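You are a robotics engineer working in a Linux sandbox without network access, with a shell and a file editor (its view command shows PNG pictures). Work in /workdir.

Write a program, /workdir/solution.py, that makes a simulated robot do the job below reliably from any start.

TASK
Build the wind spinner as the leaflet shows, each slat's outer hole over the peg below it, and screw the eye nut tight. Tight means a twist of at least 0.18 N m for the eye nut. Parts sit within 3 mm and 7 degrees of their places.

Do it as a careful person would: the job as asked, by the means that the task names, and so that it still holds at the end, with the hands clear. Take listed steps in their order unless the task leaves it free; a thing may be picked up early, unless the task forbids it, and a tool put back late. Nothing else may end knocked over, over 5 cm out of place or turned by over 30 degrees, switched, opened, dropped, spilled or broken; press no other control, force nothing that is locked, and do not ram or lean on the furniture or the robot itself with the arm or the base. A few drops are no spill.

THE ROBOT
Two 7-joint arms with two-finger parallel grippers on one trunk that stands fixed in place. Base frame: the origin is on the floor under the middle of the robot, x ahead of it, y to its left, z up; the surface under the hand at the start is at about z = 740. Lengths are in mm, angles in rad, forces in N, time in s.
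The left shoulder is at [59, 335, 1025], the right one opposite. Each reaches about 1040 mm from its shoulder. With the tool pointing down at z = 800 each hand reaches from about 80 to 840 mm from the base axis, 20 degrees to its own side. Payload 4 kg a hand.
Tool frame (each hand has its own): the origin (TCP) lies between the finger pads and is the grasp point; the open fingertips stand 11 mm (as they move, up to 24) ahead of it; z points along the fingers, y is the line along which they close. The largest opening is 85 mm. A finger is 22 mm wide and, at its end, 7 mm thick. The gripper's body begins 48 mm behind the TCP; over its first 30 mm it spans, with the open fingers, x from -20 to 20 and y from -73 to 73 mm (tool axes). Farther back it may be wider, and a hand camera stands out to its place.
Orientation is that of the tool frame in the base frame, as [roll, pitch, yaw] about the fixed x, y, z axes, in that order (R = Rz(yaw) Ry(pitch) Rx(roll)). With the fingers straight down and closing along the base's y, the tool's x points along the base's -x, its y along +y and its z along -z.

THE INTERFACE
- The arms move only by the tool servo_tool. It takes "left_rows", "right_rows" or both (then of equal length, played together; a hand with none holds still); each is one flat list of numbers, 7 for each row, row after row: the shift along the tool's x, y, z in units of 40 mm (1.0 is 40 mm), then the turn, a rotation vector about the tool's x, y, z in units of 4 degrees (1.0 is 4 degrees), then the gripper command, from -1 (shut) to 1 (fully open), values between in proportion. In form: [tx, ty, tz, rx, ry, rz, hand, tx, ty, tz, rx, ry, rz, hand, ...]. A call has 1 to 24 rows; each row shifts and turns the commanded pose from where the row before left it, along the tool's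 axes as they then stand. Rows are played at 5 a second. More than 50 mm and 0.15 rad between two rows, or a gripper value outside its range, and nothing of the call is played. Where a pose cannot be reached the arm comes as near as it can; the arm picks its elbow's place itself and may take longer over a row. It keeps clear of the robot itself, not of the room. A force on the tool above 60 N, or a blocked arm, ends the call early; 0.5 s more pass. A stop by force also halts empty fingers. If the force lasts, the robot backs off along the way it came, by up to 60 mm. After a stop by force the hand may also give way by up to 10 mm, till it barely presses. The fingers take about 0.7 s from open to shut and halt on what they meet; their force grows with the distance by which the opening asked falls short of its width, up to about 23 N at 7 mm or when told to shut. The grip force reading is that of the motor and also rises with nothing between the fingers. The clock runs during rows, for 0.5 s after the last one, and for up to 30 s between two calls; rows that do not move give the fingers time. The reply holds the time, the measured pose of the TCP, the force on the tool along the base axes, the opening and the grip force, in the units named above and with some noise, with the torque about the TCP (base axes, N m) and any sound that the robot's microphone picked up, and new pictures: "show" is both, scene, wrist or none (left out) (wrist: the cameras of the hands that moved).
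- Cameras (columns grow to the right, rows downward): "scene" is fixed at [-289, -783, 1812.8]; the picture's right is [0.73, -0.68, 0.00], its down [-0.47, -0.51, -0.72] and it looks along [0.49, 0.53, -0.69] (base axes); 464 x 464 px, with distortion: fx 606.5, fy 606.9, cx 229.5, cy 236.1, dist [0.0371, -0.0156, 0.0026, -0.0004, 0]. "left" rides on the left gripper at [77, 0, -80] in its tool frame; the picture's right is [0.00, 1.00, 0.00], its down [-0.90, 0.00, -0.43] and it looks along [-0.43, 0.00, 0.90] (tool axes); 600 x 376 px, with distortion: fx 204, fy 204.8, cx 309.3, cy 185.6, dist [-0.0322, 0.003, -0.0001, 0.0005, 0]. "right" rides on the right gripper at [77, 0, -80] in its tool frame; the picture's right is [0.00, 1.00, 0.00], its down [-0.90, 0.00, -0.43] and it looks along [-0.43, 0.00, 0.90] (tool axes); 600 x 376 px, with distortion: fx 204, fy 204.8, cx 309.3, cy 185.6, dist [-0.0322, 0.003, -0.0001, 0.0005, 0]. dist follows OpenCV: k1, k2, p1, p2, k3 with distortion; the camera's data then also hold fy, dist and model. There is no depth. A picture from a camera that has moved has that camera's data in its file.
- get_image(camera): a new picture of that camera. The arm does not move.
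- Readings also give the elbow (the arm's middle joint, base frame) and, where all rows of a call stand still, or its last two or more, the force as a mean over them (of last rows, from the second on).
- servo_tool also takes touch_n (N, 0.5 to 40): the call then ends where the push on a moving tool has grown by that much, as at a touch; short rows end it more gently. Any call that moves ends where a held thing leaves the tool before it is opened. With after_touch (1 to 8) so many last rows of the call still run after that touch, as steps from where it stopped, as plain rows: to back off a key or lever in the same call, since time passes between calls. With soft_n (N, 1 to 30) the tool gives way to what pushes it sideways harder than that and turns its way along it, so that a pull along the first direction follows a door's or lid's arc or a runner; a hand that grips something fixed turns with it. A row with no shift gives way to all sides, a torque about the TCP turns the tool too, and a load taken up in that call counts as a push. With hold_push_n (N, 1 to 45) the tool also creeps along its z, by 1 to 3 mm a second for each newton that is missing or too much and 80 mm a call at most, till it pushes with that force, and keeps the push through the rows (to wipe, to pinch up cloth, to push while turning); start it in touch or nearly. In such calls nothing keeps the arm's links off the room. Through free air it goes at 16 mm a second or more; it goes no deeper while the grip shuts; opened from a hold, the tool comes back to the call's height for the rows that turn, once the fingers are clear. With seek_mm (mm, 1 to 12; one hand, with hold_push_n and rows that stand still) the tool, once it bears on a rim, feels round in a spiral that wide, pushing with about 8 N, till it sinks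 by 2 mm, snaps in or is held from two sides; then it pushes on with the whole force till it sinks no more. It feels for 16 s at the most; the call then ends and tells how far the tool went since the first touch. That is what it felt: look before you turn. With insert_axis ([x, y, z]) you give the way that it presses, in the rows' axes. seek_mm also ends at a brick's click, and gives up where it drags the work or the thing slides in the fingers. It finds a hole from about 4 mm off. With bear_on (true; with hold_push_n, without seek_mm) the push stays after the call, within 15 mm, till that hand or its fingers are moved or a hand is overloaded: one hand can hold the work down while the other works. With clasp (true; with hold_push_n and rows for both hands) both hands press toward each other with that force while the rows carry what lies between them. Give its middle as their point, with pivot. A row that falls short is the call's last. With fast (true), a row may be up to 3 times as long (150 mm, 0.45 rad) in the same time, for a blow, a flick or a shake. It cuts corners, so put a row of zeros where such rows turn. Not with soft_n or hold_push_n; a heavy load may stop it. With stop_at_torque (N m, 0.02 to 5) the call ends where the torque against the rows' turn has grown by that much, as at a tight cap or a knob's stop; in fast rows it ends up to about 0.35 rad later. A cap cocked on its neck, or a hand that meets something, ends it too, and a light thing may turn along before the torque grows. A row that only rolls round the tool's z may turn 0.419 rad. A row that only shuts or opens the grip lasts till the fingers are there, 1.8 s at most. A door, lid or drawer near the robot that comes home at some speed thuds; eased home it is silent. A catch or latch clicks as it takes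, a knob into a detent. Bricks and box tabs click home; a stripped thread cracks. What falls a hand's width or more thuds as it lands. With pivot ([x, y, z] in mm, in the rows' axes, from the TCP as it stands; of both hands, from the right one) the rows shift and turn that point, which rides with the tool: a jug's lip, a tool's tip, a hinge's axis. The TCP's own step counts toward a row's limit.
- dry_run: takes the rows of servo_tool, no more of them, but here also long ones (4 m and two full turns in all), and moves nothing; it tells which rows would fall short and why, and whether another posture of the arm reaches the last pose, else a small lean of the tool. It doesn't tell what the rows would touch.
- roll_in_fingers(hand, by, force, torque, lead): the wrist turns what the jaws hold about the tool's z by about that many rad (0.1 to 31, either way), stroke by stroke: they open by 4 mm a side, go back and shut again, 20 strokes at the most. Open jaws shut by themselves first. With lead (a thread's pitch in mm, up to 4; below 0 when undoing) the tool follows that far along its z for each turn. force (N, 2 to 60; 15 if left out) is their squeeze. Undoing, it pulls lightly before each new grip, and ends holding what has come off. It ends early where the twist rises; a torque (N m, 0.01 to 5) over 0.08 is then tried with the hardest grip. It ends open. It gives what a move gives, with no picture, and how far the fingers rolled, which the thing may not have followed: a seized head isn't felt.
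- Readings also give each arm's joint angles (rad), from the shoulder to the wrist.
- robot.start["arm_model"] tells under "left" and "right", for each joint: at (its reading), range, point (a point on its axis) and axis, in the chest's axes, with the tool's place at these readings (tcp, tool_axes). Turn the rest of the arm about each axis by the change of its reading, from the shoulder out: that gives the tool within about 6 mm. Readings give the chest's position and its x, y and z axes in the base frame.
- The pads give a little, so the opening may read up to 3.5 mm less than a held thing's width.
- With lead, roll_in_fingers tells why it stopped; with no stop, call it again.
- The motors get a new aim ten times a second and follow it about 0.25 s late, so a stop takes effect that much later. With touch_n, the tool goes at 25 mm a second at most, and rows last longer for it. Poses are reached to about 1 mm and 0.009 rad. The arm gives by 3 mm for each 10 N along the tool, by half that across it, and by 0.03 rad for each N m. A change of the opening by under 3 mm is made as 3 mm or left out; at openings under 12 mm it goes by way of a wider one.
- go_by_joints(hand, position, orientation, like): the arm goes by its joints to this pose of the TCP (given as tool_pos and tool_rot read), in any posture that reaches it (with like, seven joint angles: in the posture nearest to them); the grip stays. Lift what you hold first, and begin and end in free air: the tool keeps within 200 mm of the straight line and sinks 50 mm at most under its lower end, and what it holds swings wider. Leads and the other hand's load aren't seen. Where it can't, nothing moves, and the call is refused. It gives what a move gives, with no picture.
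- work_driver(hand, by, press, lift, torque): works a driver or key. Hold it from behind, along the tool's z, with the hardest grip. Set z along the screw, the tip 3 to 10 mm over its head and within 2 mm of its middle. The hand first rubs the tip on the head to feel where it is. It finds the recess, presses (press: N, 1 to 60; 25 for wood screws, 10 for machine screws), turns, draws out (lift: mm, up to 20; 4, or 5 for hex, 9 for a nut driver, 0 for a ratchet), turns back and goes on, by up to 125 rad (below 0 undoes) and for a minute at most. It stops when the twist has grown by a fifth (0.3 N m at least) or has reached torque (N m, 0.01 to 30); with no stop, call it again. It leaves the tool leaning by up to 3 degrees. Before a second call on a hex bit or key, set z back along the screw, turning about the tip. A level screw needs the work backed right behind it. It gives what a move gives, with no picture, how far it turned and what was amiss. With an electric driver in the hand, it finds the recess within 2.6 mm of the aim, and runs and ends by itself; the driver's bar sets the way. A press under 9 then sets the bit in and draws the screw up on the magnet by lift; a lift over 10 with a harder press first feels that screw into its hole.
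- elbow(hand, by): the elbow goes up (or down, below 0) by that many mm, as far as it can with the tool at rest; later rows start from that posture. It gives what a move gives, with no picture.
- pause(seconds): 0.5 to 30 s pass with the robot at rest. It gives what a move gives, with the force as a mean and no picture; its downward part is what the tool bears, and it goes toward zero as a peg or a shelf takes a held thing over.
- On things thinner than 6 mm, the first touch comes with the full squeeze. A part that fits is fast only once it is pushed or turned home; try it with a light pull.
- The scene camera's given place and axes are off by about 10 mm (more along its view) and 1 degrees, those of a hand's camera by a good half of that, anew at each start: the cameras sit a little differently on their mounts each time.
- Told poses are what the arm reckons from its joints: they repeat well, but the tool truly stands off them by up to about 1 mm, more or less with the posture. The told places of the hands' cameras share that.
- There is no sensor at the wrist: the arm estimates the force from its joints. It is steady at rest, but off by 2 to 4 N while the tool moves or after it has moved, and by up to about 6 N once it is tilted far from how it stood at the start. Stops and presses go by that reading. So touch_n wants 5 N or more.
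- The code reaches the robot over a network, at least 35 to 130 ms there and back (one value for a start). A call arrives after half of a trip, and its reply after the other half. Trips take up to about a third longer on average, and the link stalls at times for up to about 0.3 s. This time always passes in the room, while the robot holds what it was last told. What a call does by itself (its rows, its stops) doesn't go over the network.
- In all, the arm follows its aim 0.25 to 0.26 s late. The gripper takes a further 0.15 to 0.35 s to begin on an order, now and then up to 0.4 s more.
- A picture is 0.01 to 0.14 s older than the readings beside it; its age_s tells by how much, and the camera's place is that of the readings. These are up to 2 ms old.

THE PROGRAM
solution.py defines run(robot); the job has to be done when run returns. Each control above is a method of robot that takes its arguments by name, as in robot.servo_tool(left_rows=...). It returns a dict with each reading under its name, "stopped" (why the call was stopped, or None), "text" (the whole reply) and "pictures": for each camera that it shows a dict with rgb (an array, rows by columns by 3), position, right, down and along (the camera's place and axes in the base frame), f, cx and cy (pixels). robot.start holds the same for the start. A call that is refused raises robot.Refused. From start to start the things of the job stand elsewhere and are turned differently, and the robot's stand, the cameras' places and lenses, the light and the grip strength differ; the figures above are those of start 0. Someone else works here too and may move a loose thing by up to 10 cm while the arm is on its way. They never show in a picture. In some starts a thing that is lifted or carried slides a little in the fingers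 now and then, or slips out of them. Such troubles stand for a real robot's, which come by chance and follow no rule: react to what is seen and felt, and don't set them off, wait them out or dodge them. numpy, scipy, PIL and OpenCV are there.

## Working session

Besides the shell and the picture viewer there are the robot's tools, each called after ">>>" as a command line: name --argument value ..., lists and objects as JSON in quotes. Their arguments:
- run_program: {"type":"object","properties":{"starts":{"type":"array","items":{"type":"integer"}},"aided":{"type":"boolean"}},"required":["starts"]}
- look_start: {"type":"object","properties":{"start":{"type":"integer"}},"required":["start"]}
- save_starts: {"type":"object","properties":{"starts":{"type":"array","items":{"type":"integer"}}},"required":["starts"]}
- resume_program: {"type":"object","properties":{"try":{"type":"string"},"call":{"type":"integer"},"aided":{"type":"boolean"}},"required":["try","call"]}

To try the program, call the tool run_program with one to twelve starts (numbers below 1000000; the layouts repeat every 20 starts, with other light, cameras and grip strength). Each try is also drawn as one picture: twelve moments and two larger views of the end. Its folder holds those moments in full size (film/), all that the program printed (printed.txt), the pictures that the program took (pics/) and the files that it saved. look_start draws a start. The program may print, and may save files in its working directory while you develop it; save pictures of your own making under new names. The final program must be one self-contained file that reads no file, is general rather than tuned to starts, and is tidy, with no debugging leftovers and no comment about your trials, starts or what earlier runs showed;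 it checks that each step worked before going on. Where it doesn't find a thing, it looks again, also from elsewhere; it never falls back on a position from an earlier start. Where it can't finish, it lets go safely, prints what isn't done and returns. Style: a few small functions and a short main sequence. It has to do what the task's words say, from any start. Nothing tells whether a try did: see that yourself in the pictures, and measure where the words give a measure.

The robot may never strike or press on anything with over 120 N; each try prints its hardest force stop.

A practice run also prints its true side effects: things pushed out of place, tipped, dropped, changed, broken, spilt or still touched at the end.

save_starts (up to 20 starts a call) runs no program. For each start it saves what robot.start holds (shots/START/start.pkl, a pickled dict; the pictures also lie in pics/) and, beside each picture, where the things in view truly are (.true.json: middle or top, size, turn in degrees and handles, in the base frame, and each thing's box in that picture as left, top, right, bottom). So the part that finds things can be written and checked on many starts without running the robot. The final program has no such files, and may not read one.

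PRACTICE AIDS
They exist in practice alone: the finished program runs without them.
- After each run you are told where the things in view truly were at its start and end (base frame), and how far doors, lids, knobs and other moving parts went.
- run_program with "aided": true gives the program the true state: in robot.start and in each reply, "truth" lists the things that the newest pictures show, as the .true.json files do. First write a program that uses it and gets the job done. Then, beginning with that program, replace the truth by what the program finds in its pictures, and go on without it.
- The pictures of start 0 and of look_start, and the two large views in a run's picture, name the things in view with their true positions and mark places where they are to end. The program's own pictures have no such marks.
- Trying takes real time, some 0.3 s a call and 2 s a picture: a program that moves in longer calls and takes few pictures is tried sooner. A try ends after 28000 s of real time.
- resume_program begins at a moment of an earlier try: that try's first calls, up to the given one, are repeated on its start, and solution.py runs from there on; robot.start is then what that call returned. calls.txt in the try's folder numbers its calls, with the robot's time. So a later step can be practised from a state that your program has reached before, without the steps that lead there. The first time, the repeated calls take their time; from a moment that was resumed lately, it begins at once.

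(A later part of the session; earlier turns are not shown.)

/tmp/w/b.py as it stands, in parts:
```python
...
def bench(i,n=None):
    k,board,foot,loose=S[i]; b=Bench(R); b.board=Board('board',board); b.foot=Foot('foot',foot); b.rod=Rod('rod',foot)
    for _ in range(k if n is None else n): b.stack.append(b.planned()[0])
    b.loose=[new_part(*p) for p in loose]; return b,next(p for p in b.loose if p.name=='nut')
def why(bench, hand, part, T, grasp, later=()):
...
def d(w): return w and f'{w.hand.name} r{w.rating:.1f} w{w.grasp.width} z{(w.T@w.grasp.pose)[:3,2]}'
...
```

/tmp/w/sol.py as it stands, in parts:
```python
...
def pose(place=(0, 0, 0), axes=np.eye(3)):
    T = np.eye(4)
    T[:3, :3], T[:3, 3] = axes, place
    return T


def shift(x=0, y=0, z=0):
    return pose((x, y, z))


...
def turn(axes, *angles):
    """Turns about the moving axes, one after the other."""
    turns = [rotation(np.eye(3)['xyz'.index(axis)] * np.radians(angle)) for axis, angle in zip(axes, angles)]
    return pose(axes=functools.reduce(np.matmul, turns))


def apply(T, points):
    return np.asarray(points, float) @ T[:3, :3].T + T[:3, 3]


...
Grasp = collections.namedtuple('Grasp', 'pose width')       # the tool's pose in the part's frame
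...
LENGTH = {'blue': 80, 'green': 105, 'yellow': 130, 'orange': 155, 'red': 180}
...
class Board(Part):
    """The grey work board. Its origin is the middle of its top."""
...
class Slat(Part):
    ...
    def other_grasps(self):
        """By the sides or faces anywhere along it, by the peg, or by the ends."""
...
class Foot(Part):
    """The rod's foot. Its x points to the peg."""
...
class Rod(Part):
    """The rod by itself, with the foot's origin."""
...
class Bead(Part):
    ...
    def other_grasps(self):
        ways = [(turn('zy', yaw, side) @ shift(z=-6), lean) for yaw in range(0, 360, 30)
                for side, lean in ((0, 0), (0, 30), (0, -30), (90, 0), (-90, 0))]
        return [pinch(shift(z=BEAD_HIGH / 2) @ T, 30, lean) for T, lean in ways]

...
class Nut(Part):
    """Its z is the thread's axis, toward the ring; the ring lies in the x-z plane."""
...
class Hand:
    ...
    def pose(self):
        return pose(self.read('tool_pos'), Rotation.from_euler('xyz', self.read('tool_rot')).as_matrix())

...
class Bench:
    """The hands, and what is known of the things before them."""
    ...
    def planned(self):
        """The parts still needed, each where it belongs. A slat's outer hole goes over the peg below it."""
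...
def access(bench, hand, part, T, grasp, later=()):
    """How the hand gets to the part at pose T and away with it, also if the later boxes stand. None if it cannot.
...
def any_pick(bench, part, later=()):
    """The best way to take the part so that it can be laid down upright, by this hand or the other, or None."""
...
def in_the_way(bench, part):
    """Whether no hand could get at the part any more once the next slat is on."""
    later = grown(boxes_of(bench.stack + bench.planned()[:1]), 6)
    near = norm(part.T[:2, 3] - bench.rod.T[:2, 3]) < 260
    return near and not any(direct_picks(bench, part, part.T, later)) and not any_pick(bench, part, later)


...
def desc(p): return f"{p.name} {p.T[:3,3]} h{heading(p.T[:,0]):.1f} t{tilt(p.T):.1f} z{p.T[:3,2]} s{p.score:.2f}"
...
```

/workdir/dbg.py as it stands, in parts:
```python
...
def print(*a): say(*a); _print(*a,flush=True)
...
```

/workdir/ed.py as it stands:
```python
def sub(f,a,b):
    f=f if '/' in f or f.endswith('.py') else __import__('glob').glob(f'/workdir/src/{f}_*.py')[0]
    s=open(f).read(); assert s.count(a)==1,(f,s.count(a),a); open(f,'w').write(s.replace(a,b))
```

```bash
cd /workdir && python - <<'E'
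from ed import sub
sub('g','''def any_pick(bench, part, later=()):
    """The best way to take the part so that it can be laid down upright, by this hand or the other, or None."""
    picks = [access(bench, hand, part, part.T, grasp, later) for hand in bench.hands for grasp in part.other_grasps()]
''','''def any_pick(bench, part, later=(), shallower=0):
    """The best way to take the part so that it can be laid down upright, by this hand or the other, or None."""
    grasps = [Grasp(grasp.pose @ shift(z=-shallower), grasp.width) for grasp in part.other_grasps()]
    picks = [access(bench, hand, part, part.T, grasp, later) for hand in bench.hands for grasp in grasps]
''')
sub('g','''def grip_rating(part, grasp):''','''def rescue(bench, part):
    """Any way to take the part now. Where room is short, the bead and the nut bear a shallower grip."""
    depths = (0,) if part.name in LENGTH else (0, 2, 4)
    return next(filter(None, (any_pick(bench, part, shallower=depth) for depth in depths)), None)


def grip_rating(part, grasp):''')
sub('h',"        way = any_pick(bench, part)\n","        way = rescue(bench, part)\n")
sub('i',"in_the_way(bench, other) and any_pick(bench, other):","in_the_way(bench, other) and rescue(bench, other):")
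E
cat src/[a-y]_*.py > my/final_c.py; diff my/final_b.py my/final_c.py; cd /tmp/w; n=$(grep -n '^import json,glob' sol.py | cut -d: -f1); tail -n +$n sol.py > tail.py; cat /workdir/my/final_c.py tail.py > sol.py
cat > c.py <<'E'
from b import *
for i,n in ((0,5),(1,5),(1,6),(2,7),(3,8),(4,11)):
    b,nut=bench(i,n); b.loose=[nut]; t=time.time()
    print(i,n,'in way',in_the_way(b,nut),[d(any_pick(b,nut,shallower=s)) for s in (0,2,4,5)],'|',d(rescue(b,nut)),round(time.time()-t),flush=True)
E
time python c.py
```

```text
1252c1252
< def any_pick(bench, part, later=()):
---
> def any_pick(bench, part, later=(), shallower=0):
1254c1254,1255
<     picks = [access(bench, hand, part, part.T, grasp, later) for hand in bench.hands for grasp in part.other_grasps()]
---
>     grasps = [Grasp(grasp.pose @ shift(z=-shallower), grasp.width) for grasp in part.other_grasps()]
>     picks = [access(bench, hand, part, part.T, grasp, later) for hand in bench.hands for grasp in grasps]
1261a1263,1268
> def rescue(bench, part):
>     """Any way to take the part now. Where room is short, the bead and the nut bear a shallower grip."""
>     depths = (0,) if part.name in LENGTH else (0, 2, 4)
>     return next(filter(None, (any_pick(bench, part, shallower=depth) for depth in depths)), None)
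> 
> 
1431c1438
<         way = any_pick(bench, part)
---
>         way = rescue(bench, part)
1587c1594
<         if other is not part and in_the_way(bench, other) and any_pick(bench, other):
---
>         if other is not part and in_the_way(bench, other) and rescue(bench, other):
0 5 in way True ['left r5.9 w23.5 z[-0.03  0.5  -0.86]', 'left r5.9 w23.5 z[-0.03  0.5  -0.86]', 'left r6.0 w23.5 z[ 0.25  0.27 -0.93]', 'left r5.9 w23.5 z[-0.03  0.5  -0.86]'] | left r5.9 w23.5 z[-0.03  0.5  -0.86] 13
1 5 in way True [None, 'left r5.8 w23.5 z[-0.09  0.5  -0.86]', 'left r5.8 w23.5 z[-0.09  0.5  -0.86]', 'left r5.8 w23.5 z[-0.09  0.5  -0.86]'] | left r5.8 w23.5 z[-0.09  0.5  -0.86] 14
1 6 in way True [None, None, None, None] | None 18
2 7 in way True [None, None, None, None] | None 18
3 8 in way True [None, None, None, None] | None 18
4 11 in way True [None, None, None, None] | None 22
real	1m44.101s
user	1m42.618s
sys	0m1.618s
```

```bash
cd /workdir && cp my/final_c.py solution.py && cp -r src my/src_bak8 && python -c "import solution" && awk 'length>120' solution.py | wc -l; md5sum solution.py
```

```text
0
5384920159df7a54965d201fafb0dd06  solution.py
```

>>> run_program --starts '[451,432,433,434,435,436,437,438]'

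```text
start 451: the program ran to its end; ended at 1344 s after 610 calls; force stops 0; side effects: none; picture: runs/057_start451/film.png
truly, at the start (base frame, mm): spinner rod middle [397.0, 135.0, 845.0], turned 75.0 degrees; blue slat middle [558.0, 374.0, 761.0], turned 178.0 degrees; green slat middle [249.0, -180.0, 765.0], turned -84.0 degrees; yellow slat middle [319.0, 307.0, 765.0], turned -90.0 degrees; orange slat middle [442.0, -213.0, 765.0], turned -90.0 degrees; red slat middle [379.0, 317.0, 765.0], turned 90.0 degrees; red slat middle [321.0, -203.0, 765.0], turned -90.0 degrees; orange slat middle [259.0, 326.0, 765.0], turned -90.0 degrees; yellow slat middle [501.0, -192.0, 765.0], turned 90.0 degrees; green slat middle [439.0, 297.0, 765.0], turned -90.0 degrees; blue slat middle [381.0, -183.0, 765.0], turned -90.0 degrees; pine bead middle [499.0, 258.0, 764.0], turned -90.0 degrees; eye nut middle [266.0, 115.0, 764.0], turned 5.0 degrees; grey work board middle [380.0, 57.0, 747.0], turned -90.0 degrees; wind spinner leaflet middle [648.0, 70.0, 873.0], turned -90.0 degrees
truly, at the end (base frame, mm): spinner rod middle [400.0, 133.0, 845.0], turned 41.0 degrees; green slat middle [400.0, 134.0, 891.0], turned -161.0 degrees; yellow slat middle [400.0, 133.0, 813.0], turned 78.0 degrees; orange slat middle [400.0, 134.0, 865.0], turned 159.0 degrees; red slat middle [400.0, 134.0, 839.0], turned 118.0 degrees; red slat middle [399.0, 134.0, 852.0], turned -42.0 degrees; orange slat middle [400.0, 133.0, 826.0], turned -81.0 degrees; yellow slat middle [400.0, 134.0, 878.0], turned -1.0 degrees; green slat middle [400.0, 133.0, 800.0], turned -122.0 degrees; blue slat middle [400.0, 134.0, 904.0], turned 39.0 degrees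; pine bead middle [400.0, 134.0, 916.0], turned 148.0 degrees; eye nut middle [400.0, 133.0, 947.0], turned -41.0 degrees
Trying again: the part has slipped out of the fingers.
Trying again: the part has slipped out of the fingers.
The wind spinner is built and its eye nut is tight.

start 432: the program ran to its end; ended at 1328 s after 571 calls; force stops 0; side effects: none; picture: runs/057_start432/film.png
truly, at the start (base frame, mm): spinner rod middle [485.0, 169.0, 845.0], turned 145.0 degrees; blue slat middle [603.0, 441.0, 761.0], turned -100.0 degrees; green slat middle [357.0, -267.0, 765.0], turned -86.0 degrees; yellow slat middle [383.0, 269.0, 765.0], turned 10.0 degrees; orange slat middle [539.0, -246.0, 765.0], turned -90.0 degrees; red slat middle [489.0, 328.0, 765.0], turned -91.0 degrees; red slat middle [431.0, -262.0, 765.0], turned -92.0 degrees; orange slat middle [533.0, 408.0, 765.0], turned 92.0 degrees; yellow slat middle [618.0, -301.0, 765.0], turned -87.0 degrees; green slat middle [631.0, 271.0, 765.0], turned -1.0 degrees; blue slat middle [480.0, -216.0, 765.0], turned -90.0 degrees; pine bead middle [603.0, 223.0, 764.0], turned -90.0 degrees; eye nut middle [433.0, -39.0, 764.0], turned 157.0 degrees; grey work board middle [481.0, 24.0, 747.0], turned -90.0 degrees; wind spinner leaflet middle [748.0, 20.0, 873.0], turned -90.0 degrees
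truly, at the end (base frame, mm): spinner rod middle [496.0, 166.0, 845.0], turned 119.0 degrees; blue slat middle [497.0, 166.0, 787.0], turned 118.0 degrees; green slat middle [496.0, 166.0, 891.0], turned -84.0 degrees; yellow slat middle [496.0, 166.0, 813.0], turned 157.0 degrees; orange slat middle [496.0, 165.0, 865.0], turned -124.0 degrees; red slat middle [496.0, 165.0, 839.0], turned -163.0 degrees; red slat middle [496.0, 165.0, 852.0], turned 37.0 degrees; orange slat middle [497.0, 166.0, 826.0], turned -3.0 degrees; yellow slat middle [496.0, 166.0, 878.0], turned 76.0 degrees; green slat middle [496.0, 166.0, 800.0], turned -43.0 degrees; blue slat middle [496.0, 166.0, 904.0], turned 115.0 degrees; pine bead middle [497.0, 165.0, 916.0], turned -2.0 degrees; eye nut middle [496.0, 166.0, 947.0], turned 158.0 degrees
The wind spinner is built and its eye nut is tight.

start 433: the program ran to its end; ended at 1402 s after 610 calls; force stops 0; side effects: none; picture: runs/057_start433/film.png
truly, at the start (base frame, mm): spinner rod middle [411.0, 112.0, 845.0], turned -149.0 degrees; blue slat middle [518.0, 305.0, 765.0], turned 12.0 degrees; green slat middle [256.0, -288.0, 765.0], turned -94.0 degrees; yellow slat middle [330.0, 294.0, 765.0], turned 92.0 degrees; orange slat middle [446.0, -250.0, 765.0], turned -90.0 degrees; red slat middle [386.0, 280.0, 765.0], turned 90.0 degrees; red slat middle [326.0, -240.0, 765.0], turned -90.0 degrees; orange slat middle [266.0, 290.0, 765.0], turned -90.0 degrees; yellow slat middle [506.0, -230.0, 765.0], turned 90.0 degrees; green slat middle [459.0, 409.0, 765.0], turned 95.0 degrees; blue slat middle [389.0, -205.0, 765.0], turned 71.0 degrees; pine bead middle [506.0, 220.0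, 764.0], turned -90.0 degrees; eye nut middle [255.0, 36.0, 764.0], turned 118.0 degrees; wind spinner leaflet middle [648.0, 20.0, 873.0], turned -90.0 degrees; grey work board middle [386.0, 20.0, 747.0], turned -90.0 degrees
truly, at the end (base frame, mm): blue slat middle [412.0, 109.0, 787.0], turned -173.0 degrees; green slat middle [412.0, 110.0, 891.0], turned -13.0 degrees; yellow slat middle [412.0, 109.0, 813.0], turned -132.0 degrees; orange slat middle [412.0, 109.0, 865.0], turned -53.0 degrees; red slat middle [412.0, 109.0, 839.0], turned -92.0 degrees; red slat middle [412.0, 110.0, 852.0], turned 109.0 degrees; orange slat middle [412.0, 110.0, 826.0], turned 68.0 degrees; yellow slat middle [412.0, 110.0, 878.0], turned 147.0 degrees; green slat middle [412.0, 109.0, 800.0], turned 28.0 degrees; blue slat middle [412.0, 110.0, 904.0], turned -172.0 degrees; pine bead middle [412.0, 110.0, 916.0], turned 87.0 degrees; eye nut middle [412.0, 109.0, 947.0], turned 46.0 degrees
Trying again: the part does not sink to its place.
Trying again: the part has slipped out of the fingers.
The wind spinner is built and its eye nut is tight.

start 434: the program ran to its end; ended at 1034 s after 477 calls; force stops 0; side effects: none; picture: runs/057_start434/film.png
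truly, at the start (base frame, mm): spinner rod middle [410.0, 20.0, 845.0], turned 11.0 degrees; blue slat middle [560.0, 405.0, 759.0], turned -82.0 degrees; green slat middle [316.0, -290.0, 765.0], turned 90.0 degrees; yellow slat middle [376.0, 220.0, 765.0], turned -90.0 degrees; orange slat middle [532.0, -387.0, 765.0], turned -179.0 degrees; red slat middle [436.0, 230.0, 765.0], turned 90.0 degrees; red slat middle [376.0, -290.0, 765.0], turned -90.0 degrees; orange slat middle [319.0, 318.0, 765.0], turned -94.0 degrees; yellow slat middle [556.0, -280.0, 765.0], turned 90.0 degrees; green slat middle [521.0, 268.0, 765.0], turned -98.0 degrees; blue slat middle [436.0, -270.0, 765.0], turned -90.0 degrees; pine bead middle [556.0, 170.0, 764.0], turned -90.0 degrees; eye nut middle [488.0, 109.0, 764.0], turned -130.0 degrees; wind spinner leaflet middle [698.0, -30.0, 873.0], turned -90.0 degrees; grey work board middle [436.0, -30.0, 747.0], turned -90.0 degrees
truly, at the end (base frame, mm): spinner rod middle [411.0, 18.0, 845.0], turned 7.0 degrees; blue slat middle [411.0, 18.0, 904.0], turned 7.0 degrees; green slat middle [411.0, 18.0, 891.0], turned 167.0 degrees; yellow slat middle [411.0, 18.0, 813.0], turned 46.0 degrees; orange slat middle [411.0, 18.0, 865.0], turned 127.0 degrees; red slat middle [412.0, 18.0, 839.0], turned 86.0 degrees; red slat middle [412.0, 18.0, 852.0], turned -74.0 degrees; orange slat middle [412.0, 18.0, 826.0], turned -113.0 degrees; yellow slat middle [412.0, 18.0, 878.0], turned -34.0 degrees; green slat middle [412.0, 18.0, 800.0], turned -154.0 degrees; pine bead middle [411.0, 18.0, 916.0], turned -64.0 degrees; eye nut middle [411.0, 18.0, 947.0], turned -105.0 degrees
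The wind spinner is built and its eye nut is tight.

start 435: the program ran to its end; ended at 1853 s after 698 calls; force stops 0; side effects: none; picture: runs/057_start435/film.png
truly, at the start (base frame, mm): spinner rod middle [344.0, -55.0, 845.0], turned -7.0 degrees; blue slat middle [534.0, 340.0, 765.0], turned 83.0 degrees; green slat middle [266.0, -290.0, 765.0], turned 90.0 degrees; yellow slat middle [326.0, 220.0, 765.0], turned -90.0 degrees; orange slat middle [446.0, -300.0, 765.0], turned -90.0 degrees; red slat middle [386.0, 230.0, 765.0], turned 90.0 degrees; red slat middle [326.0, -290.0, 765.0], turned -90.0 degrees; orange slat middle [266.0, 240.0, 765.0], turned -90.0 degrees; yellow slat middle [513.0, -377.0, 765.0], turned -108.0 degrees; green slat middle [452.0, 339.0, 765.0], turned -81.0 degrees; blue slat middle [386.0, -270.0, 765.0], turned -90.0 degrees; pine bead middle [506.0, 170.0, 764.0], turned -90.0 degrees; eye nut middle [222.0, 59.0, 757.0], turned -111.0 degrees; wind spinner leaflet middle [648.0, -30.0, 873.0], turned -90.0 degrees; grey work board middle [386.0, -30.0, 747.0], turned -90.0 degrees
truly, at the end (base frame, mm): spinner rod middle [354.0, -53.0, 845.0], turned -18.0 degrees; blue slat middle [354.0, -52.0, 904.0], turned -18.0 degrees; green slat middle [354.0, -53.0, 800.0], turned -179.0 degrees; yellow slat middle [354.0, -53.0, 813.0], turned 21.0 degrees; orange slat middle [354.0, -53.0, 826.0], turned -137.0 degrees; red slat middle [354.0, -53.0, 852.0], turned -98.0 degrees; red slat middle [354.0, -52.0, 839.0], turned 64.0 degrees; orange slat middle [354.0, -53.0, 865.0], turned 102.0 degrees; yellow slat middle [354.0, -52.0, 878.0], turned -58.0 degrees; green slat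 middle [354.0, -53.0, 891.0], turned 142.0 degrees; blue slat middle [354.0, -53.0, 787.0], turned -19.0 degrees; pine bead middle [354.0, -53.0, 915.0], turned 87.0 degrees; eye nut middle [287.0, -149.0, 764.0], turned 18.0 degrees
Trying again: the part is not on the rod.
Trying again: no hand can get at the nut part.
Trying again: no hand can get at the nut part.
Trying again: no hand can get at the nut part.
Trying again: no hand can get at the nut part.
Trying again: no hand can get at the nut part.
Trying again: no hand can get at the nut part.
Trying again: no hand can get at the nut part.
Trying again: no hand can get at the nut part.
Trying again: no hand can get at the nut part.
Stopped: too much went wrong. Not done: nut.

start 436: the program ran to its end; ended at 1577 s after 627 calls; force stops 0; side effects: none; picture: runs/057_start436/film.png
truly, at the start (base frame, mm): spinner rod middle [476.0, 130.0, 845.0], turned 43.0 degrees; blue slat middle [658.0, 405.0, 762.0], turned -179.0 degrees; green slat middle [372.0, -176.0, 765.0], turned 84.0 degrees; yellow slat middle [634.0, 497.0, 757.0], turned 146.0 degrees; orange slat middle [546.0, -200.0, 765.0], turned -90.0 degrees; red slat middle [505.0, 338.0, 765.0], turned -109.0 degrees; red slat middle [426.0, -190.0, 765.0], turned -90.0 degrees; orange slat middle [366.0, 340.0, 765.0], turned -90.0 degrees; yellow slat middle [606.0, -180.0, 765.0], turned 90.0 degrees; green slat middle [642.0, 324.0, 765.0], turned -5.0 degrees; blue slat middle [486.0, -170.0, 765.0], turned -90.0 degrees; pine bead middle [606.0, 270.0, 764.0], turned -90.0 degrees; eye nut middle [535.0, 20.0, 764.0], turned -53.0 degrees; grey work board middle [486.0, 70.0, 747.0], turned -90.0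 degrees; wind spinner leaflet middle [748.0, 70.0, 873.0], turned -90.0 degrees
truly, at the end (base frame, mm): spinner rod middle [477.0, 133.0, 845.0], turned 39.0 degrees; blue slat middle [477.0, 133.0, 904.0], turned 43.0 degrees; green slat middle [477.0, 133.0, 891.0], turned -157.0 degrees; yellow slat middle [477.0, 133.0, 878.0], turned 3.0 degrees; orange slat middle [477.0, 133.0, 865.0], turned 162.0 degrees; red slat middle [477.0, 134.0, 839.0], turned 119.0 degrees; red slat middle [477.0, 134.0, 852.0], turned -41.0 degrees; orange slat middle [478.0, 133.0, 826.0], turned -82.0 degrees; yellow slat middle [478.0, 133.0, 813.0], turned 79.0 degrees; green slat middle [478.0, 133.0, 800.0], turned -121.0 degrees; blue slat middle [477.0, 134.0, 787.0], turned 39.0 degrees; pine bead middle [477.0, 133.0, 916.0], turned 107.0 degrees; eye nut middle [477.0, 133.0, 947.0], turned 57.0 degrees
Trying again: the part has slipped out of the fingers.
The wind spinner is built and its eye nut is tight.

start 437: the program ran to its end; ended at 1620 s after 690 calls; force stops 0; side effects: none; picture: runs/057_start437/film.png
truly, at the start (base frame, mm): spinner rod middle [399.0, 0.0, 845.0], turned -122.0 degrees; blue slat middle [513.0, 377.0, 765.0], turned -11.0 degrees; green slat middle [309.0, -277.0, 765.0], turned 90.0 degrees; yellow slat middle [367.0, 233.0, 765.0], turned -90.0 degrees; orange slat middle [489.0, -286.0, 765.0], turned -90.0 degrees; red slat middle [427.0, 243.0, 765.0], turned 90.0 degrees; red slat middle [369.0, -277.0, 765.0], turned -90.0 degrees; orange slat middle [294.0, 268.0, 765.0], turned -107.0 degrees; yellow slat middle [549.0, -266.0, 765.0], turned 90.0 degrees; green slat middle [564.0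, 270.0, 765.0], turned 8.0 degrees; blue slat middle [429.0, -257.0, 765.0], turned -90.0 degrees; pine bead middle [547.0, 184.0, 764.0], turned -90.0 degrees; eye nut middle [295.0, -169.0, 764.0], turned 71.0 degrees; wind spinner leaflet middle [698.0, -30.0, 873.0], turned -90.0 degrees; grey work board middle [428.0, -17.0, 747.0], turned -90.0 degrees
truly, at the end (base frame, mm): spinner rod middle [403.0, 5.0, 845.0], turned -138.0 degrees; blue slat middle [402.0, 5.0, 904.0], turned -136.0 degrees; green slat middle [403.0, 5.0, 800.0], turned 63.0 degrees; yellow slat middle [403.0, 5.0, 813.0], turned -98.0 degrees; orange slat middle [403.0, 4.0, 865.0], turned -17.0 degrees; red slat middle [403.0, 5.0, 839.0], turned -57.0 degrees; red slat middle [403.0, 4.0, 852.0], turned 143.0 degrees; orange slat middle [402.0, 5.0, 826.0], turned 103.0 degrees; yellow slat middle [403.0, 4.0, 878.0], turned -177.0 degrees; green slat middle [403.0, 5.0, 891.0], turned 23.0 degrees; blue slat middle [403.0, 4.0, 787.0], turned -138.0 degrees; pine bead middle [403.0, 5.0, 916.0], turned 153.0 degrees; eye nut middle [403.0, 5.0, 947.0], turned 44.0 degrees
Trying again: the part has slipped out of the fingers.
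Trying again: the part has slipped out of the fingers.
Trying again: the part has slipped out of the fingers.
Trying again: the part has slipped out of the fingers.
The wind spinner is built and its eye nut is tight.

start 438: the program ran to its end; ended at 1265 s after 547 calls; force stops 0; side effects: none; picture: runs/057_start438/film.png
truly, at the start (base frame, mm): spinner rod middle [416.0, -29.0, 845.0], turned 52.0 degrees; blue slat middle [551.0, 294.0, 765.0], turned -168.0 degrees; green slat middle [322.0, -390.0, 765.0], turned -80.0 degrees; yellow slat middle [376.0, 170.0, 765.0], turned -90.0 degrees; orange slat middle [496.0, -350.0, 765.0], turned -90.0 degrees; red slat middle [432.0, 268.0, 765.0], turned -87.0 degrees; red slat middle [376.0, -340.0, 765.0], turned -90.0 degrees; orange slat middle [316.0, 190.0, 765.0], turned -90.0 degrees; yellow slat middle [556.0, -330.0, 765.0], turned 90.0 degrees; green slat middle [535.0, 189.0, 765.0], turned 20.0 degrees; blue slat middle [442.0, -360.0, 765.0], turned 72.0 degrees; pine bead middle [556.0, 120.0, 764.0], turned -90.0 degrees; eye nut middle [327.0, -226.0, 764.0], turned -101.0 degrees; wind spinner leaflet middle [698.0, -80.0, 873.0], turned -90.0 degrees; grey work board middle [436.0, -80.0, 747.0], turned -90.0 degrees
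truly, at the end (base frame, mm): blue slat middle [419.0, -27.0, 904.0], turned 47.0 degrees; green slat middle [419.0, -27.0, 891.0], turned -153.0 degrees; yellow slat middle [419.0, -27.0, 813.0], turned 87.0 degrees; orange slat middle [419.0, -27.0, 865.0], turned 167.0 degrees; red slat middle [419.0, -27.0, 839.0], turned 128.0 degrees; red slat middle [418.0, -27.0, 852.0], turned -33.0 degrees; orange slat middle [419.0, -27.0, 826.0], turned -72.0 degrees; yellow slat middle [418.0, -27.0, 878.0], turned 7.0 degrees; green slat middle [419.0, -27.0, 800.0], turned -113.0 degrees; pine bead middle [419.0, -27.0, 916.0], turned 22.0 degrees; eye nut middle [419.0, -27.0, 947.0], turned 171.0 degrees; scrap tray middle [458.0, 810.0, 752.0], turned -90.0 degrees
Trying again: the green part is not where it was.
The wind spinner is built and its eye nut is tight.
```

```bash
cd /tmp/w; ls /workdir/runs/057_start435/pics | grep png | sort -n | sed -n 55,110p | tr '\n' ' '; cat > d.py <<'E'
from b import *
def bench435():
    b=Bench(R); b.board=Board('board',shift(386,-30,754.3)@turn('z',-90)); b.foot=Foot('foot',shift(354,-53,754.3)@turn('z',162)); b.rod=Rod('rod',b.foot.T)
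    for _ in range(11): b.stack.append(b.planned()[0])
    return b
def lying(x,y,yaw,z=754.3):
    T=turn('z',yaw)@turn('x',106); c=apply(T,[0,0,22])
    return Nut('nut',shift(x-c[0],y-c[1],z+14.3)@T)
if __name__=='__main__':
  b=bench435(); nut=lying(287,-149,18); b.loose=[nut]; print(desc(nut))
  G=[Grasp(g.pose@shift(z=-s),g.width) for g in nut.other_grasps() for s in (0,4)]
  W=[w for h in b.hands for g in G for w in [why(b,h,nut,nut.T,g)] if w]
  for w in sorted(W,key=lambda w:-min(w[0],3)-min(w[1],0))[:16]: print('  ',w)
E
time python d.py
```

```text
310_left.png 312_left.png 322_left.png 328_left.png 339_left.png 341_left.png 350_left.png 356_right.png 363_right.png 368_right.png 379_left.png 394_left.png 398_left.png 409_left.png 411_left.png 449_left.png 456_left.png 458_left.png 461_left.png 463_left.png 465_left.png 467_left.png 469_left.png 472_right.png 474_right.png 476_right.png 479_right.png 481_right.png 483_right.png 485_right.png 491_left.png 493_left.png 495_left.png 497_left.png 499_left.png 501_left.png 503_left.png 506_right.png 509_right.png 511_right.png 513_right.png 515_right.png 517_right.png 519_right.png 525_left.png 527_left.png 529_left.png 531_left.png 533_left.png 535_left.png 537_left.png 540_right.png 542_right.png 545_right.png 547_right.png 549_right.png nut [ 280.46 -128.89  768.6 ] h18.0 t106.0 z[ 0.3  -0.91 -0.28] s0.00
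   (np.float64(-3.2), 1.0, 'left', 23.5, array([ 0.4 ,  0.38, -0.83]), array([ 0.3 , -0.91, -0.28]), 16, array([354., -53., 835.]))
   (np.float64(-3.2), -0.28, 'left', 23.5, array([ 0.4 ,  0.38, -0.83]), array([-0.3 ,  0.91,  0.28]), 16, array([354., -53., 835.]))
   (np.float64(-3.8), 1.0, 'left', 23.5, array([ 0.68,  0.07, -0.73]), array([ 0.07, -1.  , -0.03]), 1, array([386., -30., 747.]))
   (np.float64(-3.8), 0.93, 'left', 23.5, array([ 0.68,  0.07, -0.73]), array([-0.07,  1.  ,  0.03]), 1, array([386., -30., 747.]))
   (np.float64(-4.3), 1.0, 'left', 23.5, array([ 0.48,  0.05, -0.88]), array([ 0.14, -0.99,  0.03]), 16, array([354., -53., 835.]))
   (np.float64(-4.3), 1.0, 'left', 23.5, array([ 0.48,  0.05, -0.88]), array([-0.14,  0.99, -0.03]), 16, array([354., -53., 835.]))
   (np.float64(-4.6), 0.15, 'left', 23.5, array([ 0.31,  0.61, -0.73]), array([ 0.39, -0.78, -0.48]), 1, array([386., -30., 747.]))
   (np.float64(-4.8), 1.0, 'left', 23.5, array([ 0.66, -0.28, -0.7 ]), array([-0.17, -0.96,  0.23]), 1, array([386., -30., 747.]))
   (np.float64(-4.8), 1.0, 'left', 23.5, array([ 0.66, -0.28, -0.7 ]), array([ 0.17,  0.96, -0.23]), 1, array([386., -30., 747.]))
   (np.float64(-4.8), 1.0, 'right', 23.5, array([ 0.66, -0.28, -0.7 ]), array([-0.17, -0.96,  0.23]), 1, array([386., -30., 747.]))
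   (np.float64(-4.8), 1.0, 'right', 23.5, array([ 0.66, -0.28, -0.7 ]), array([ 0.17,  0.96, -0.23]), 1, array([386., -30., 747.]))
   (np.float64(-4.6), -0.71, 'left', 23.5, array([ 0.31,  0.61, -0.73]), array([-0.39,  0.78,  0.48]), 1, array([386., -30., 747.]))
   (np.float64(-6.4), 1.0, 'left', 23.5, array([ 0.4 ,  0.38, -0.83]), array([ 0.3 , -0.91, -0.28]), 1, array([386., -30., 747.]))
   (np.float64(-6.4), -0.28, 'left', 23.5, array([ 0.4 ,  0.38, -0.83]), array([-0.3 ,  0.91,  0.28]), 1, array([386., -30., 747.]))
   (np.float64(-6.7), 1.0, 'left', 23.5, array([ 0.68,  0.07, -0.73]), array([ 0.07, -1.  , -0.03]), 1, array([386., -30., 747.]))
   (np.float64(-6.7), 0.92, 'left', 23.5, array([ 0.68,  0.07, -0.73]), array([-0.07,  1.  ,  0.03]), 1, array([386., -30., 747.]))
real	0m9.402s
user	0m6.859s
sys	0m0.204s
```

View /workdir/runs/057_start435/film.png

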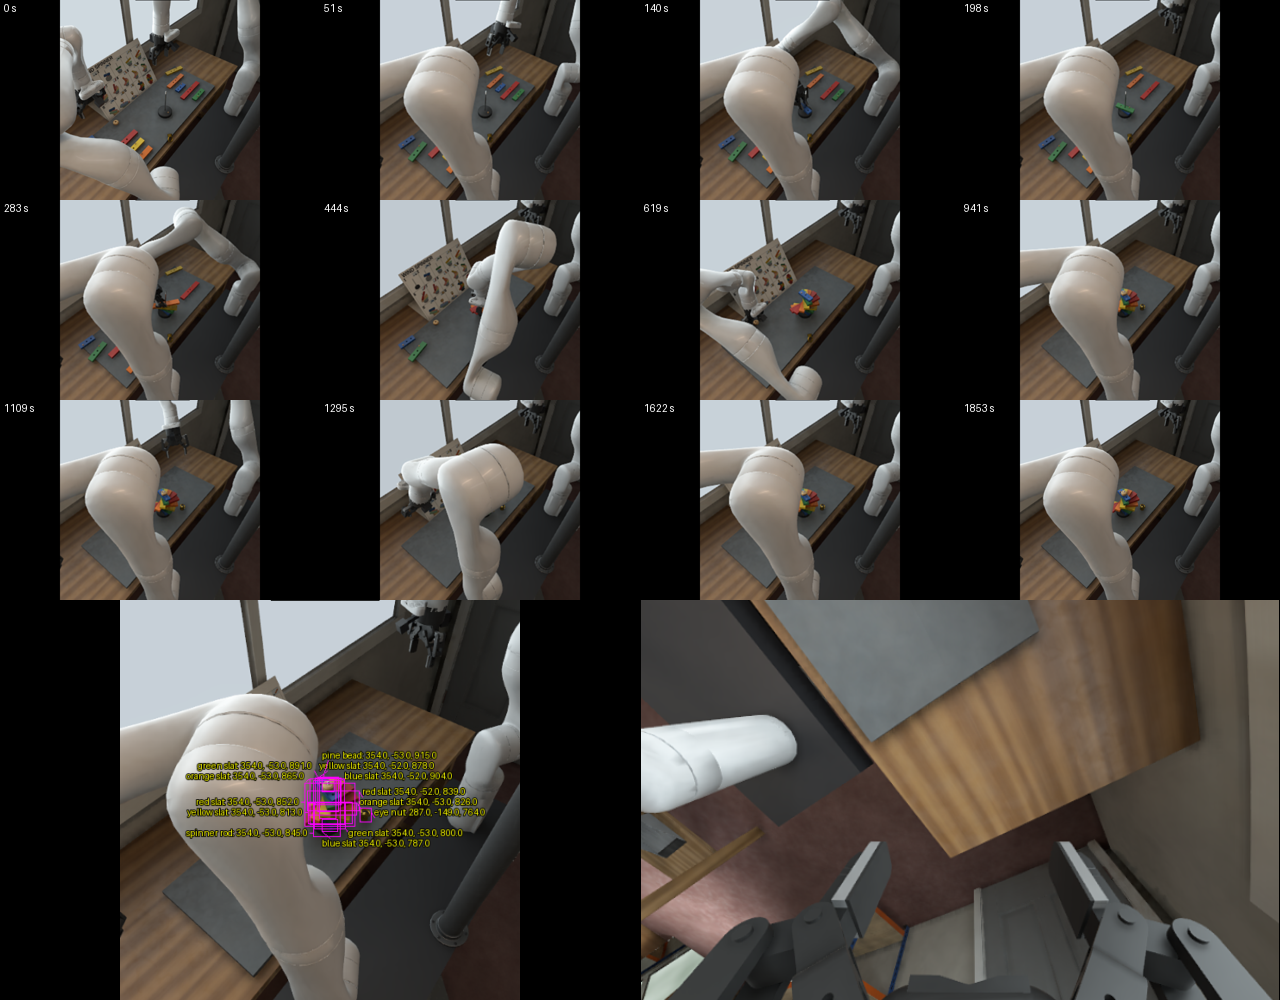

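>>> run_program --starts '[439,440]'

```text
start 439: the program ran to its end; ended at 1947 s after 737 calls; force stops 0; side effects: none; picture: runs/058_start439/film.png
truly, at the start (base frame, mm): spinner rod middle [377.0, 93.0, 845.0], turned 46.0 degrees; blue slat middle [544.0, 329.0, 765.0], turned -173.0 degrees; green slat middle [297.0, -225.0, 765.0], turned -62.0 degrees; yellow slat middle [375.0, 420.0, 765.0], turned 91.0 degrees; orange slat middle [496.0, -200.0, 765.0], turned -90.0 degrees; red slat middle [443.0, 398.0, 765.0], turned 84.0 degrees; red slat middle [376.0, -190.0, 765.0], turned -90.0 degrees; orange slat middle [316.0, 340.0, 765.0], turned -90.0 degrees; yellow slat middle [568.0, -220.0, 765.0], turned -95.0 degrees; green slat middle [616.0, 424.0, 756.0], turned 93.0 degrees; blue slat middle [436.0, -170.0, 765.0], turned -90.0 degrees; pine bead middle [556.0, 270.0, 764.0], turned -90.0 degrees; eye nut middle [452.0, -61.0, 764.0], turned 162.0 degrees; grey work board middle [436.0, 70.0, 747.0], turned -90.0 degrees; wind spinner leaflet middle [698.0, 70.0, 873.0], turned -90.0 degrees
truly, at the end (base frame, mm): spinner rod middle [379.0, 90.0, 845.0], turned 38.0 degrees; blue slat middle [380.0, 90.0, 904.0], turned 39.0 degrees; green slat middle [379.0, 90.0, 800.0], turned -122.0 degrees; yellow slat middle [379.0, 90.0, 813.0], turned 78.0 degrees; orange slat middle [379.0, 90.0, 865.0], turned 159.0 degrees; red slat middle [379.0, 90.0, 852.0], turned -41.0 degrees; red slat middle [379.0, 90.0, 839.0], turned 119.0 degrees; orange slat middle [379.0, 90.0, 826.0], turned -82.0 degrees; yellow slat middle [379.0, 90.0, 878.0], turned -2.0 degrees; green slat middle [380.0, 90.0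, 891.0], turned -162.0 degrees; blue slat middle [379.0, 90.0, 787.0], turned 38.0 degrees; pine bead middle [379.0, 90.0, 916.0], turned 148.0 degrees; eye nut middle [379.0, 90.0, 947.0], turned -94.0 degrees
Trying again: the green part is not where it was.
Trying again: the part has moved too far in the fingers.
Trying again: the part has moved too far in the fingers.
The wind spinner is built and its eye nut is tight.

start 440: the program ran to its end; ended at 1155 s after 511 calls; force stops 0; side effects: none; picture: runs/058_start440/film.png
truly, at the start (base frame, mm): spinner rod middle [387.0, -35.0, 845.0], turned 86.0 degrees; blue slat middle [309.0, 307.0, 765.0], turned 113.0 degrees; green slat middle [266.0, -340.0, 765.0], turned 90.0 degrees; yellow slat middle [326.0, 170.0, 765.0], turned -90.0 degrees; orange slat middle [449.0, -449.0, 765.0], turned -10.0 degrees; red slat middle [386.0, 180.0, 765.0], turned 90.0 degrees; red slat middle [326.0, -340.0, 765.0], turned -90.0 degrees; orange slat middle [270.0, 174.0, 765.0], turned 81.0 degrees; yellow slat middle [506.0, -330.0, 765.0], turned 90.0 degrees; green slat middle [493.0, 251.0, 765.0], turned -48.0 degrees; blue slat middle [386.0, -320.0, 765.0], turned -90.0 degrees; pine bead middle [506.0, 120.0, 764.0], turned -90.0 degrees; eye nut middle [300.0, 26.0, 764.0], turned 140.0 degrees; wind spinner leaflet middle [648.0, -80.0, 873.0], turned -90.0 degrees; grey work board middle [386.0, -80.0, 747.0], turned -90.0 degrees
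truly, at the end (base frame, mm): spinner rod middle [389.0, -32.0, 845.0], turned 80.0 degrees; blue slat middle [389.0, -32.0, 904.0], turned 81.0 degrees; green slat middle [389.0, -32.0, 891.0], turned -119.0 degrees; yellow slat middle [389.0, -32.0, 813.0], turned 120.0 degrees; orange slat middle [389.0, -32.0, 865.0], turned -159.0 degrees; red slat middle [389.0, -32.0, 839.0], turned 161.0 degrees; red slat middle [390.0, -32.0, 852.0], turned 1.0 degrees; orange slat middle [389.0, -31.0, 826.0], turned -40.0 degrees; yellow slat middle [389.0, -32.0, 878.0], turned 41.0 degrees; green slat middle [390.0, -32.0, 800.0], turned -79.0 degrees; blue slat middle [389.0, -32.0, 787.0], turned 80.0 degrees; pine bead middle [389.0, -32.0, 916.0], turned -170.0 degrees; eye nut middle [389.0, -32.0, 947.0], turned -78.0 degrees; scrap tray middle [408.0, 810.0, 752.0], turned -90.0 degrees
Trying again: the fingers did not close on the yellow part.
The wind spinner is built and its eye nut is tight.
```

View /workdir/runs/058_start440/film.png

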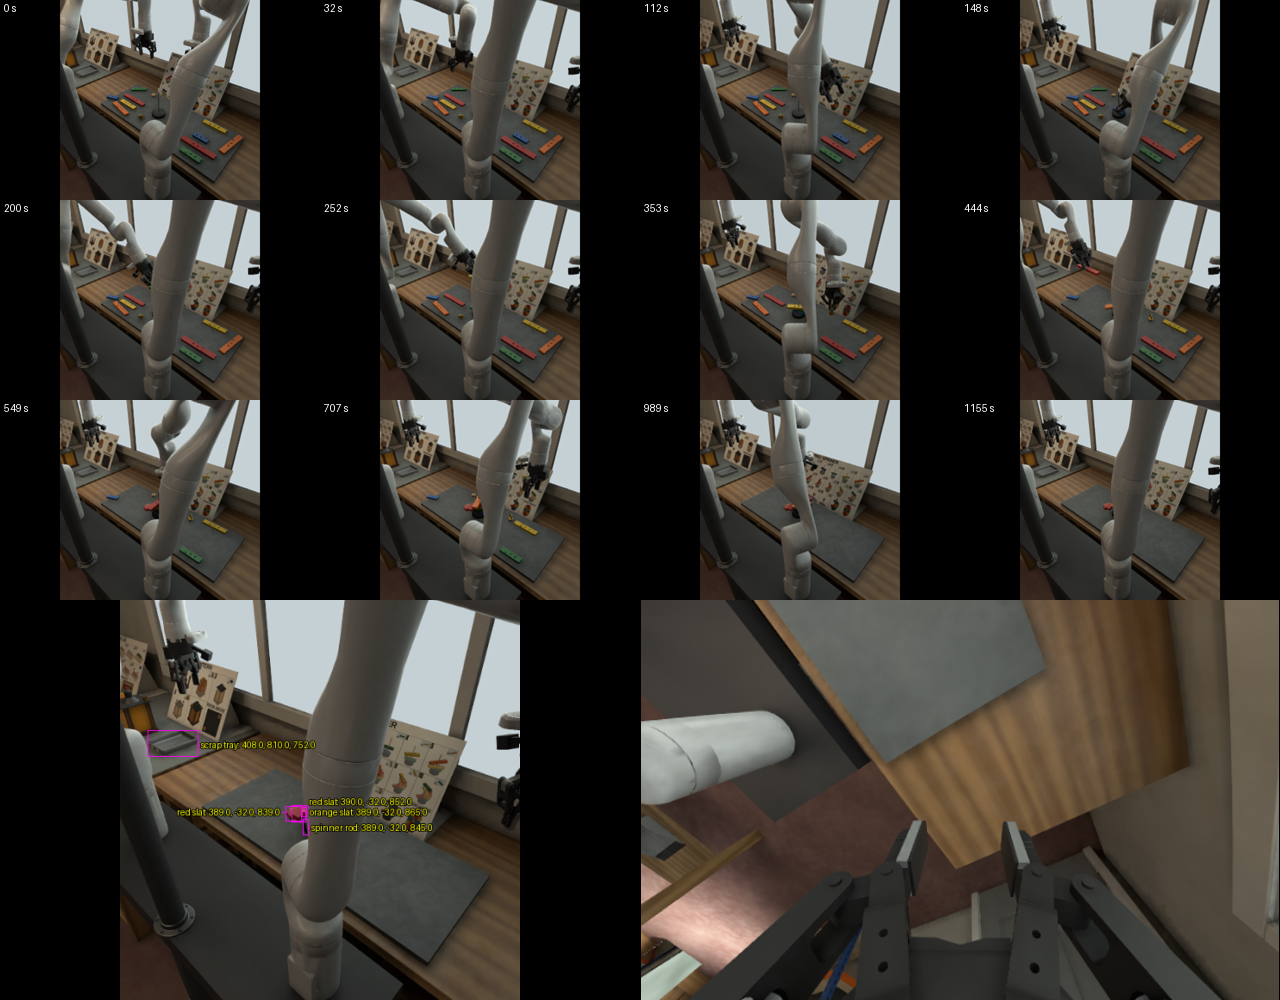

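```bash
cd /workdir; md5sum solution.py runs/058_start440/solution.py runs/057_start435/solution.py; grep -nE "open\(|pickle|truth|\.json|development" solution.py; head -22 solution.py; cat runs/05[78]_start*/printed.txt | sort | uniq -c
```

```text
5384920159df7a54965d201fafb0dd06  solution.py
5384920159df7a54965d201fafb0dd06  runs/058_start440/solution.py
5384920159df7a54965d201fafb0dd06  runs/057_start435/solution.py
"""Builds the wind spinner: ten slats and a bead threaded on the rod, then the eye nut screwed tight.

Lengths are in mm, angles in degrees, poses are 4 x 4 matrices in the base frame.
"""
import collections
import contextlib
import functools
import itertools

import cv2
import numpy as np
from scipy.spatial.transform import Rotation

inv, norm = np.linalg.inv, np.linalg.norm


# ---------------------------------------------------------------- geometry

def pose(place=(0, 0, 0), axes=np.eye(3)):
    T = np.eye(4)
    T[:3, :3], T[:3, 3] = axes, place
    return T
      1 Stopped: too much went wrong. Not done: nut.
      9 The wind spinner is built and its eye nut is tight.
      9 Trying again: no hand can get at the nut part.
      1 Trying again: the fingers did not close on the yellow part.
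      2 Trying again: the green part is not where it was.
      1 Trying again: the part does not sink to its place.
      2 Trying again: the part has moved too far in the fingers.
      8 Trying again: the part has slipped out of the fingers.
      1 Trying again: the part is not on the rod.
```

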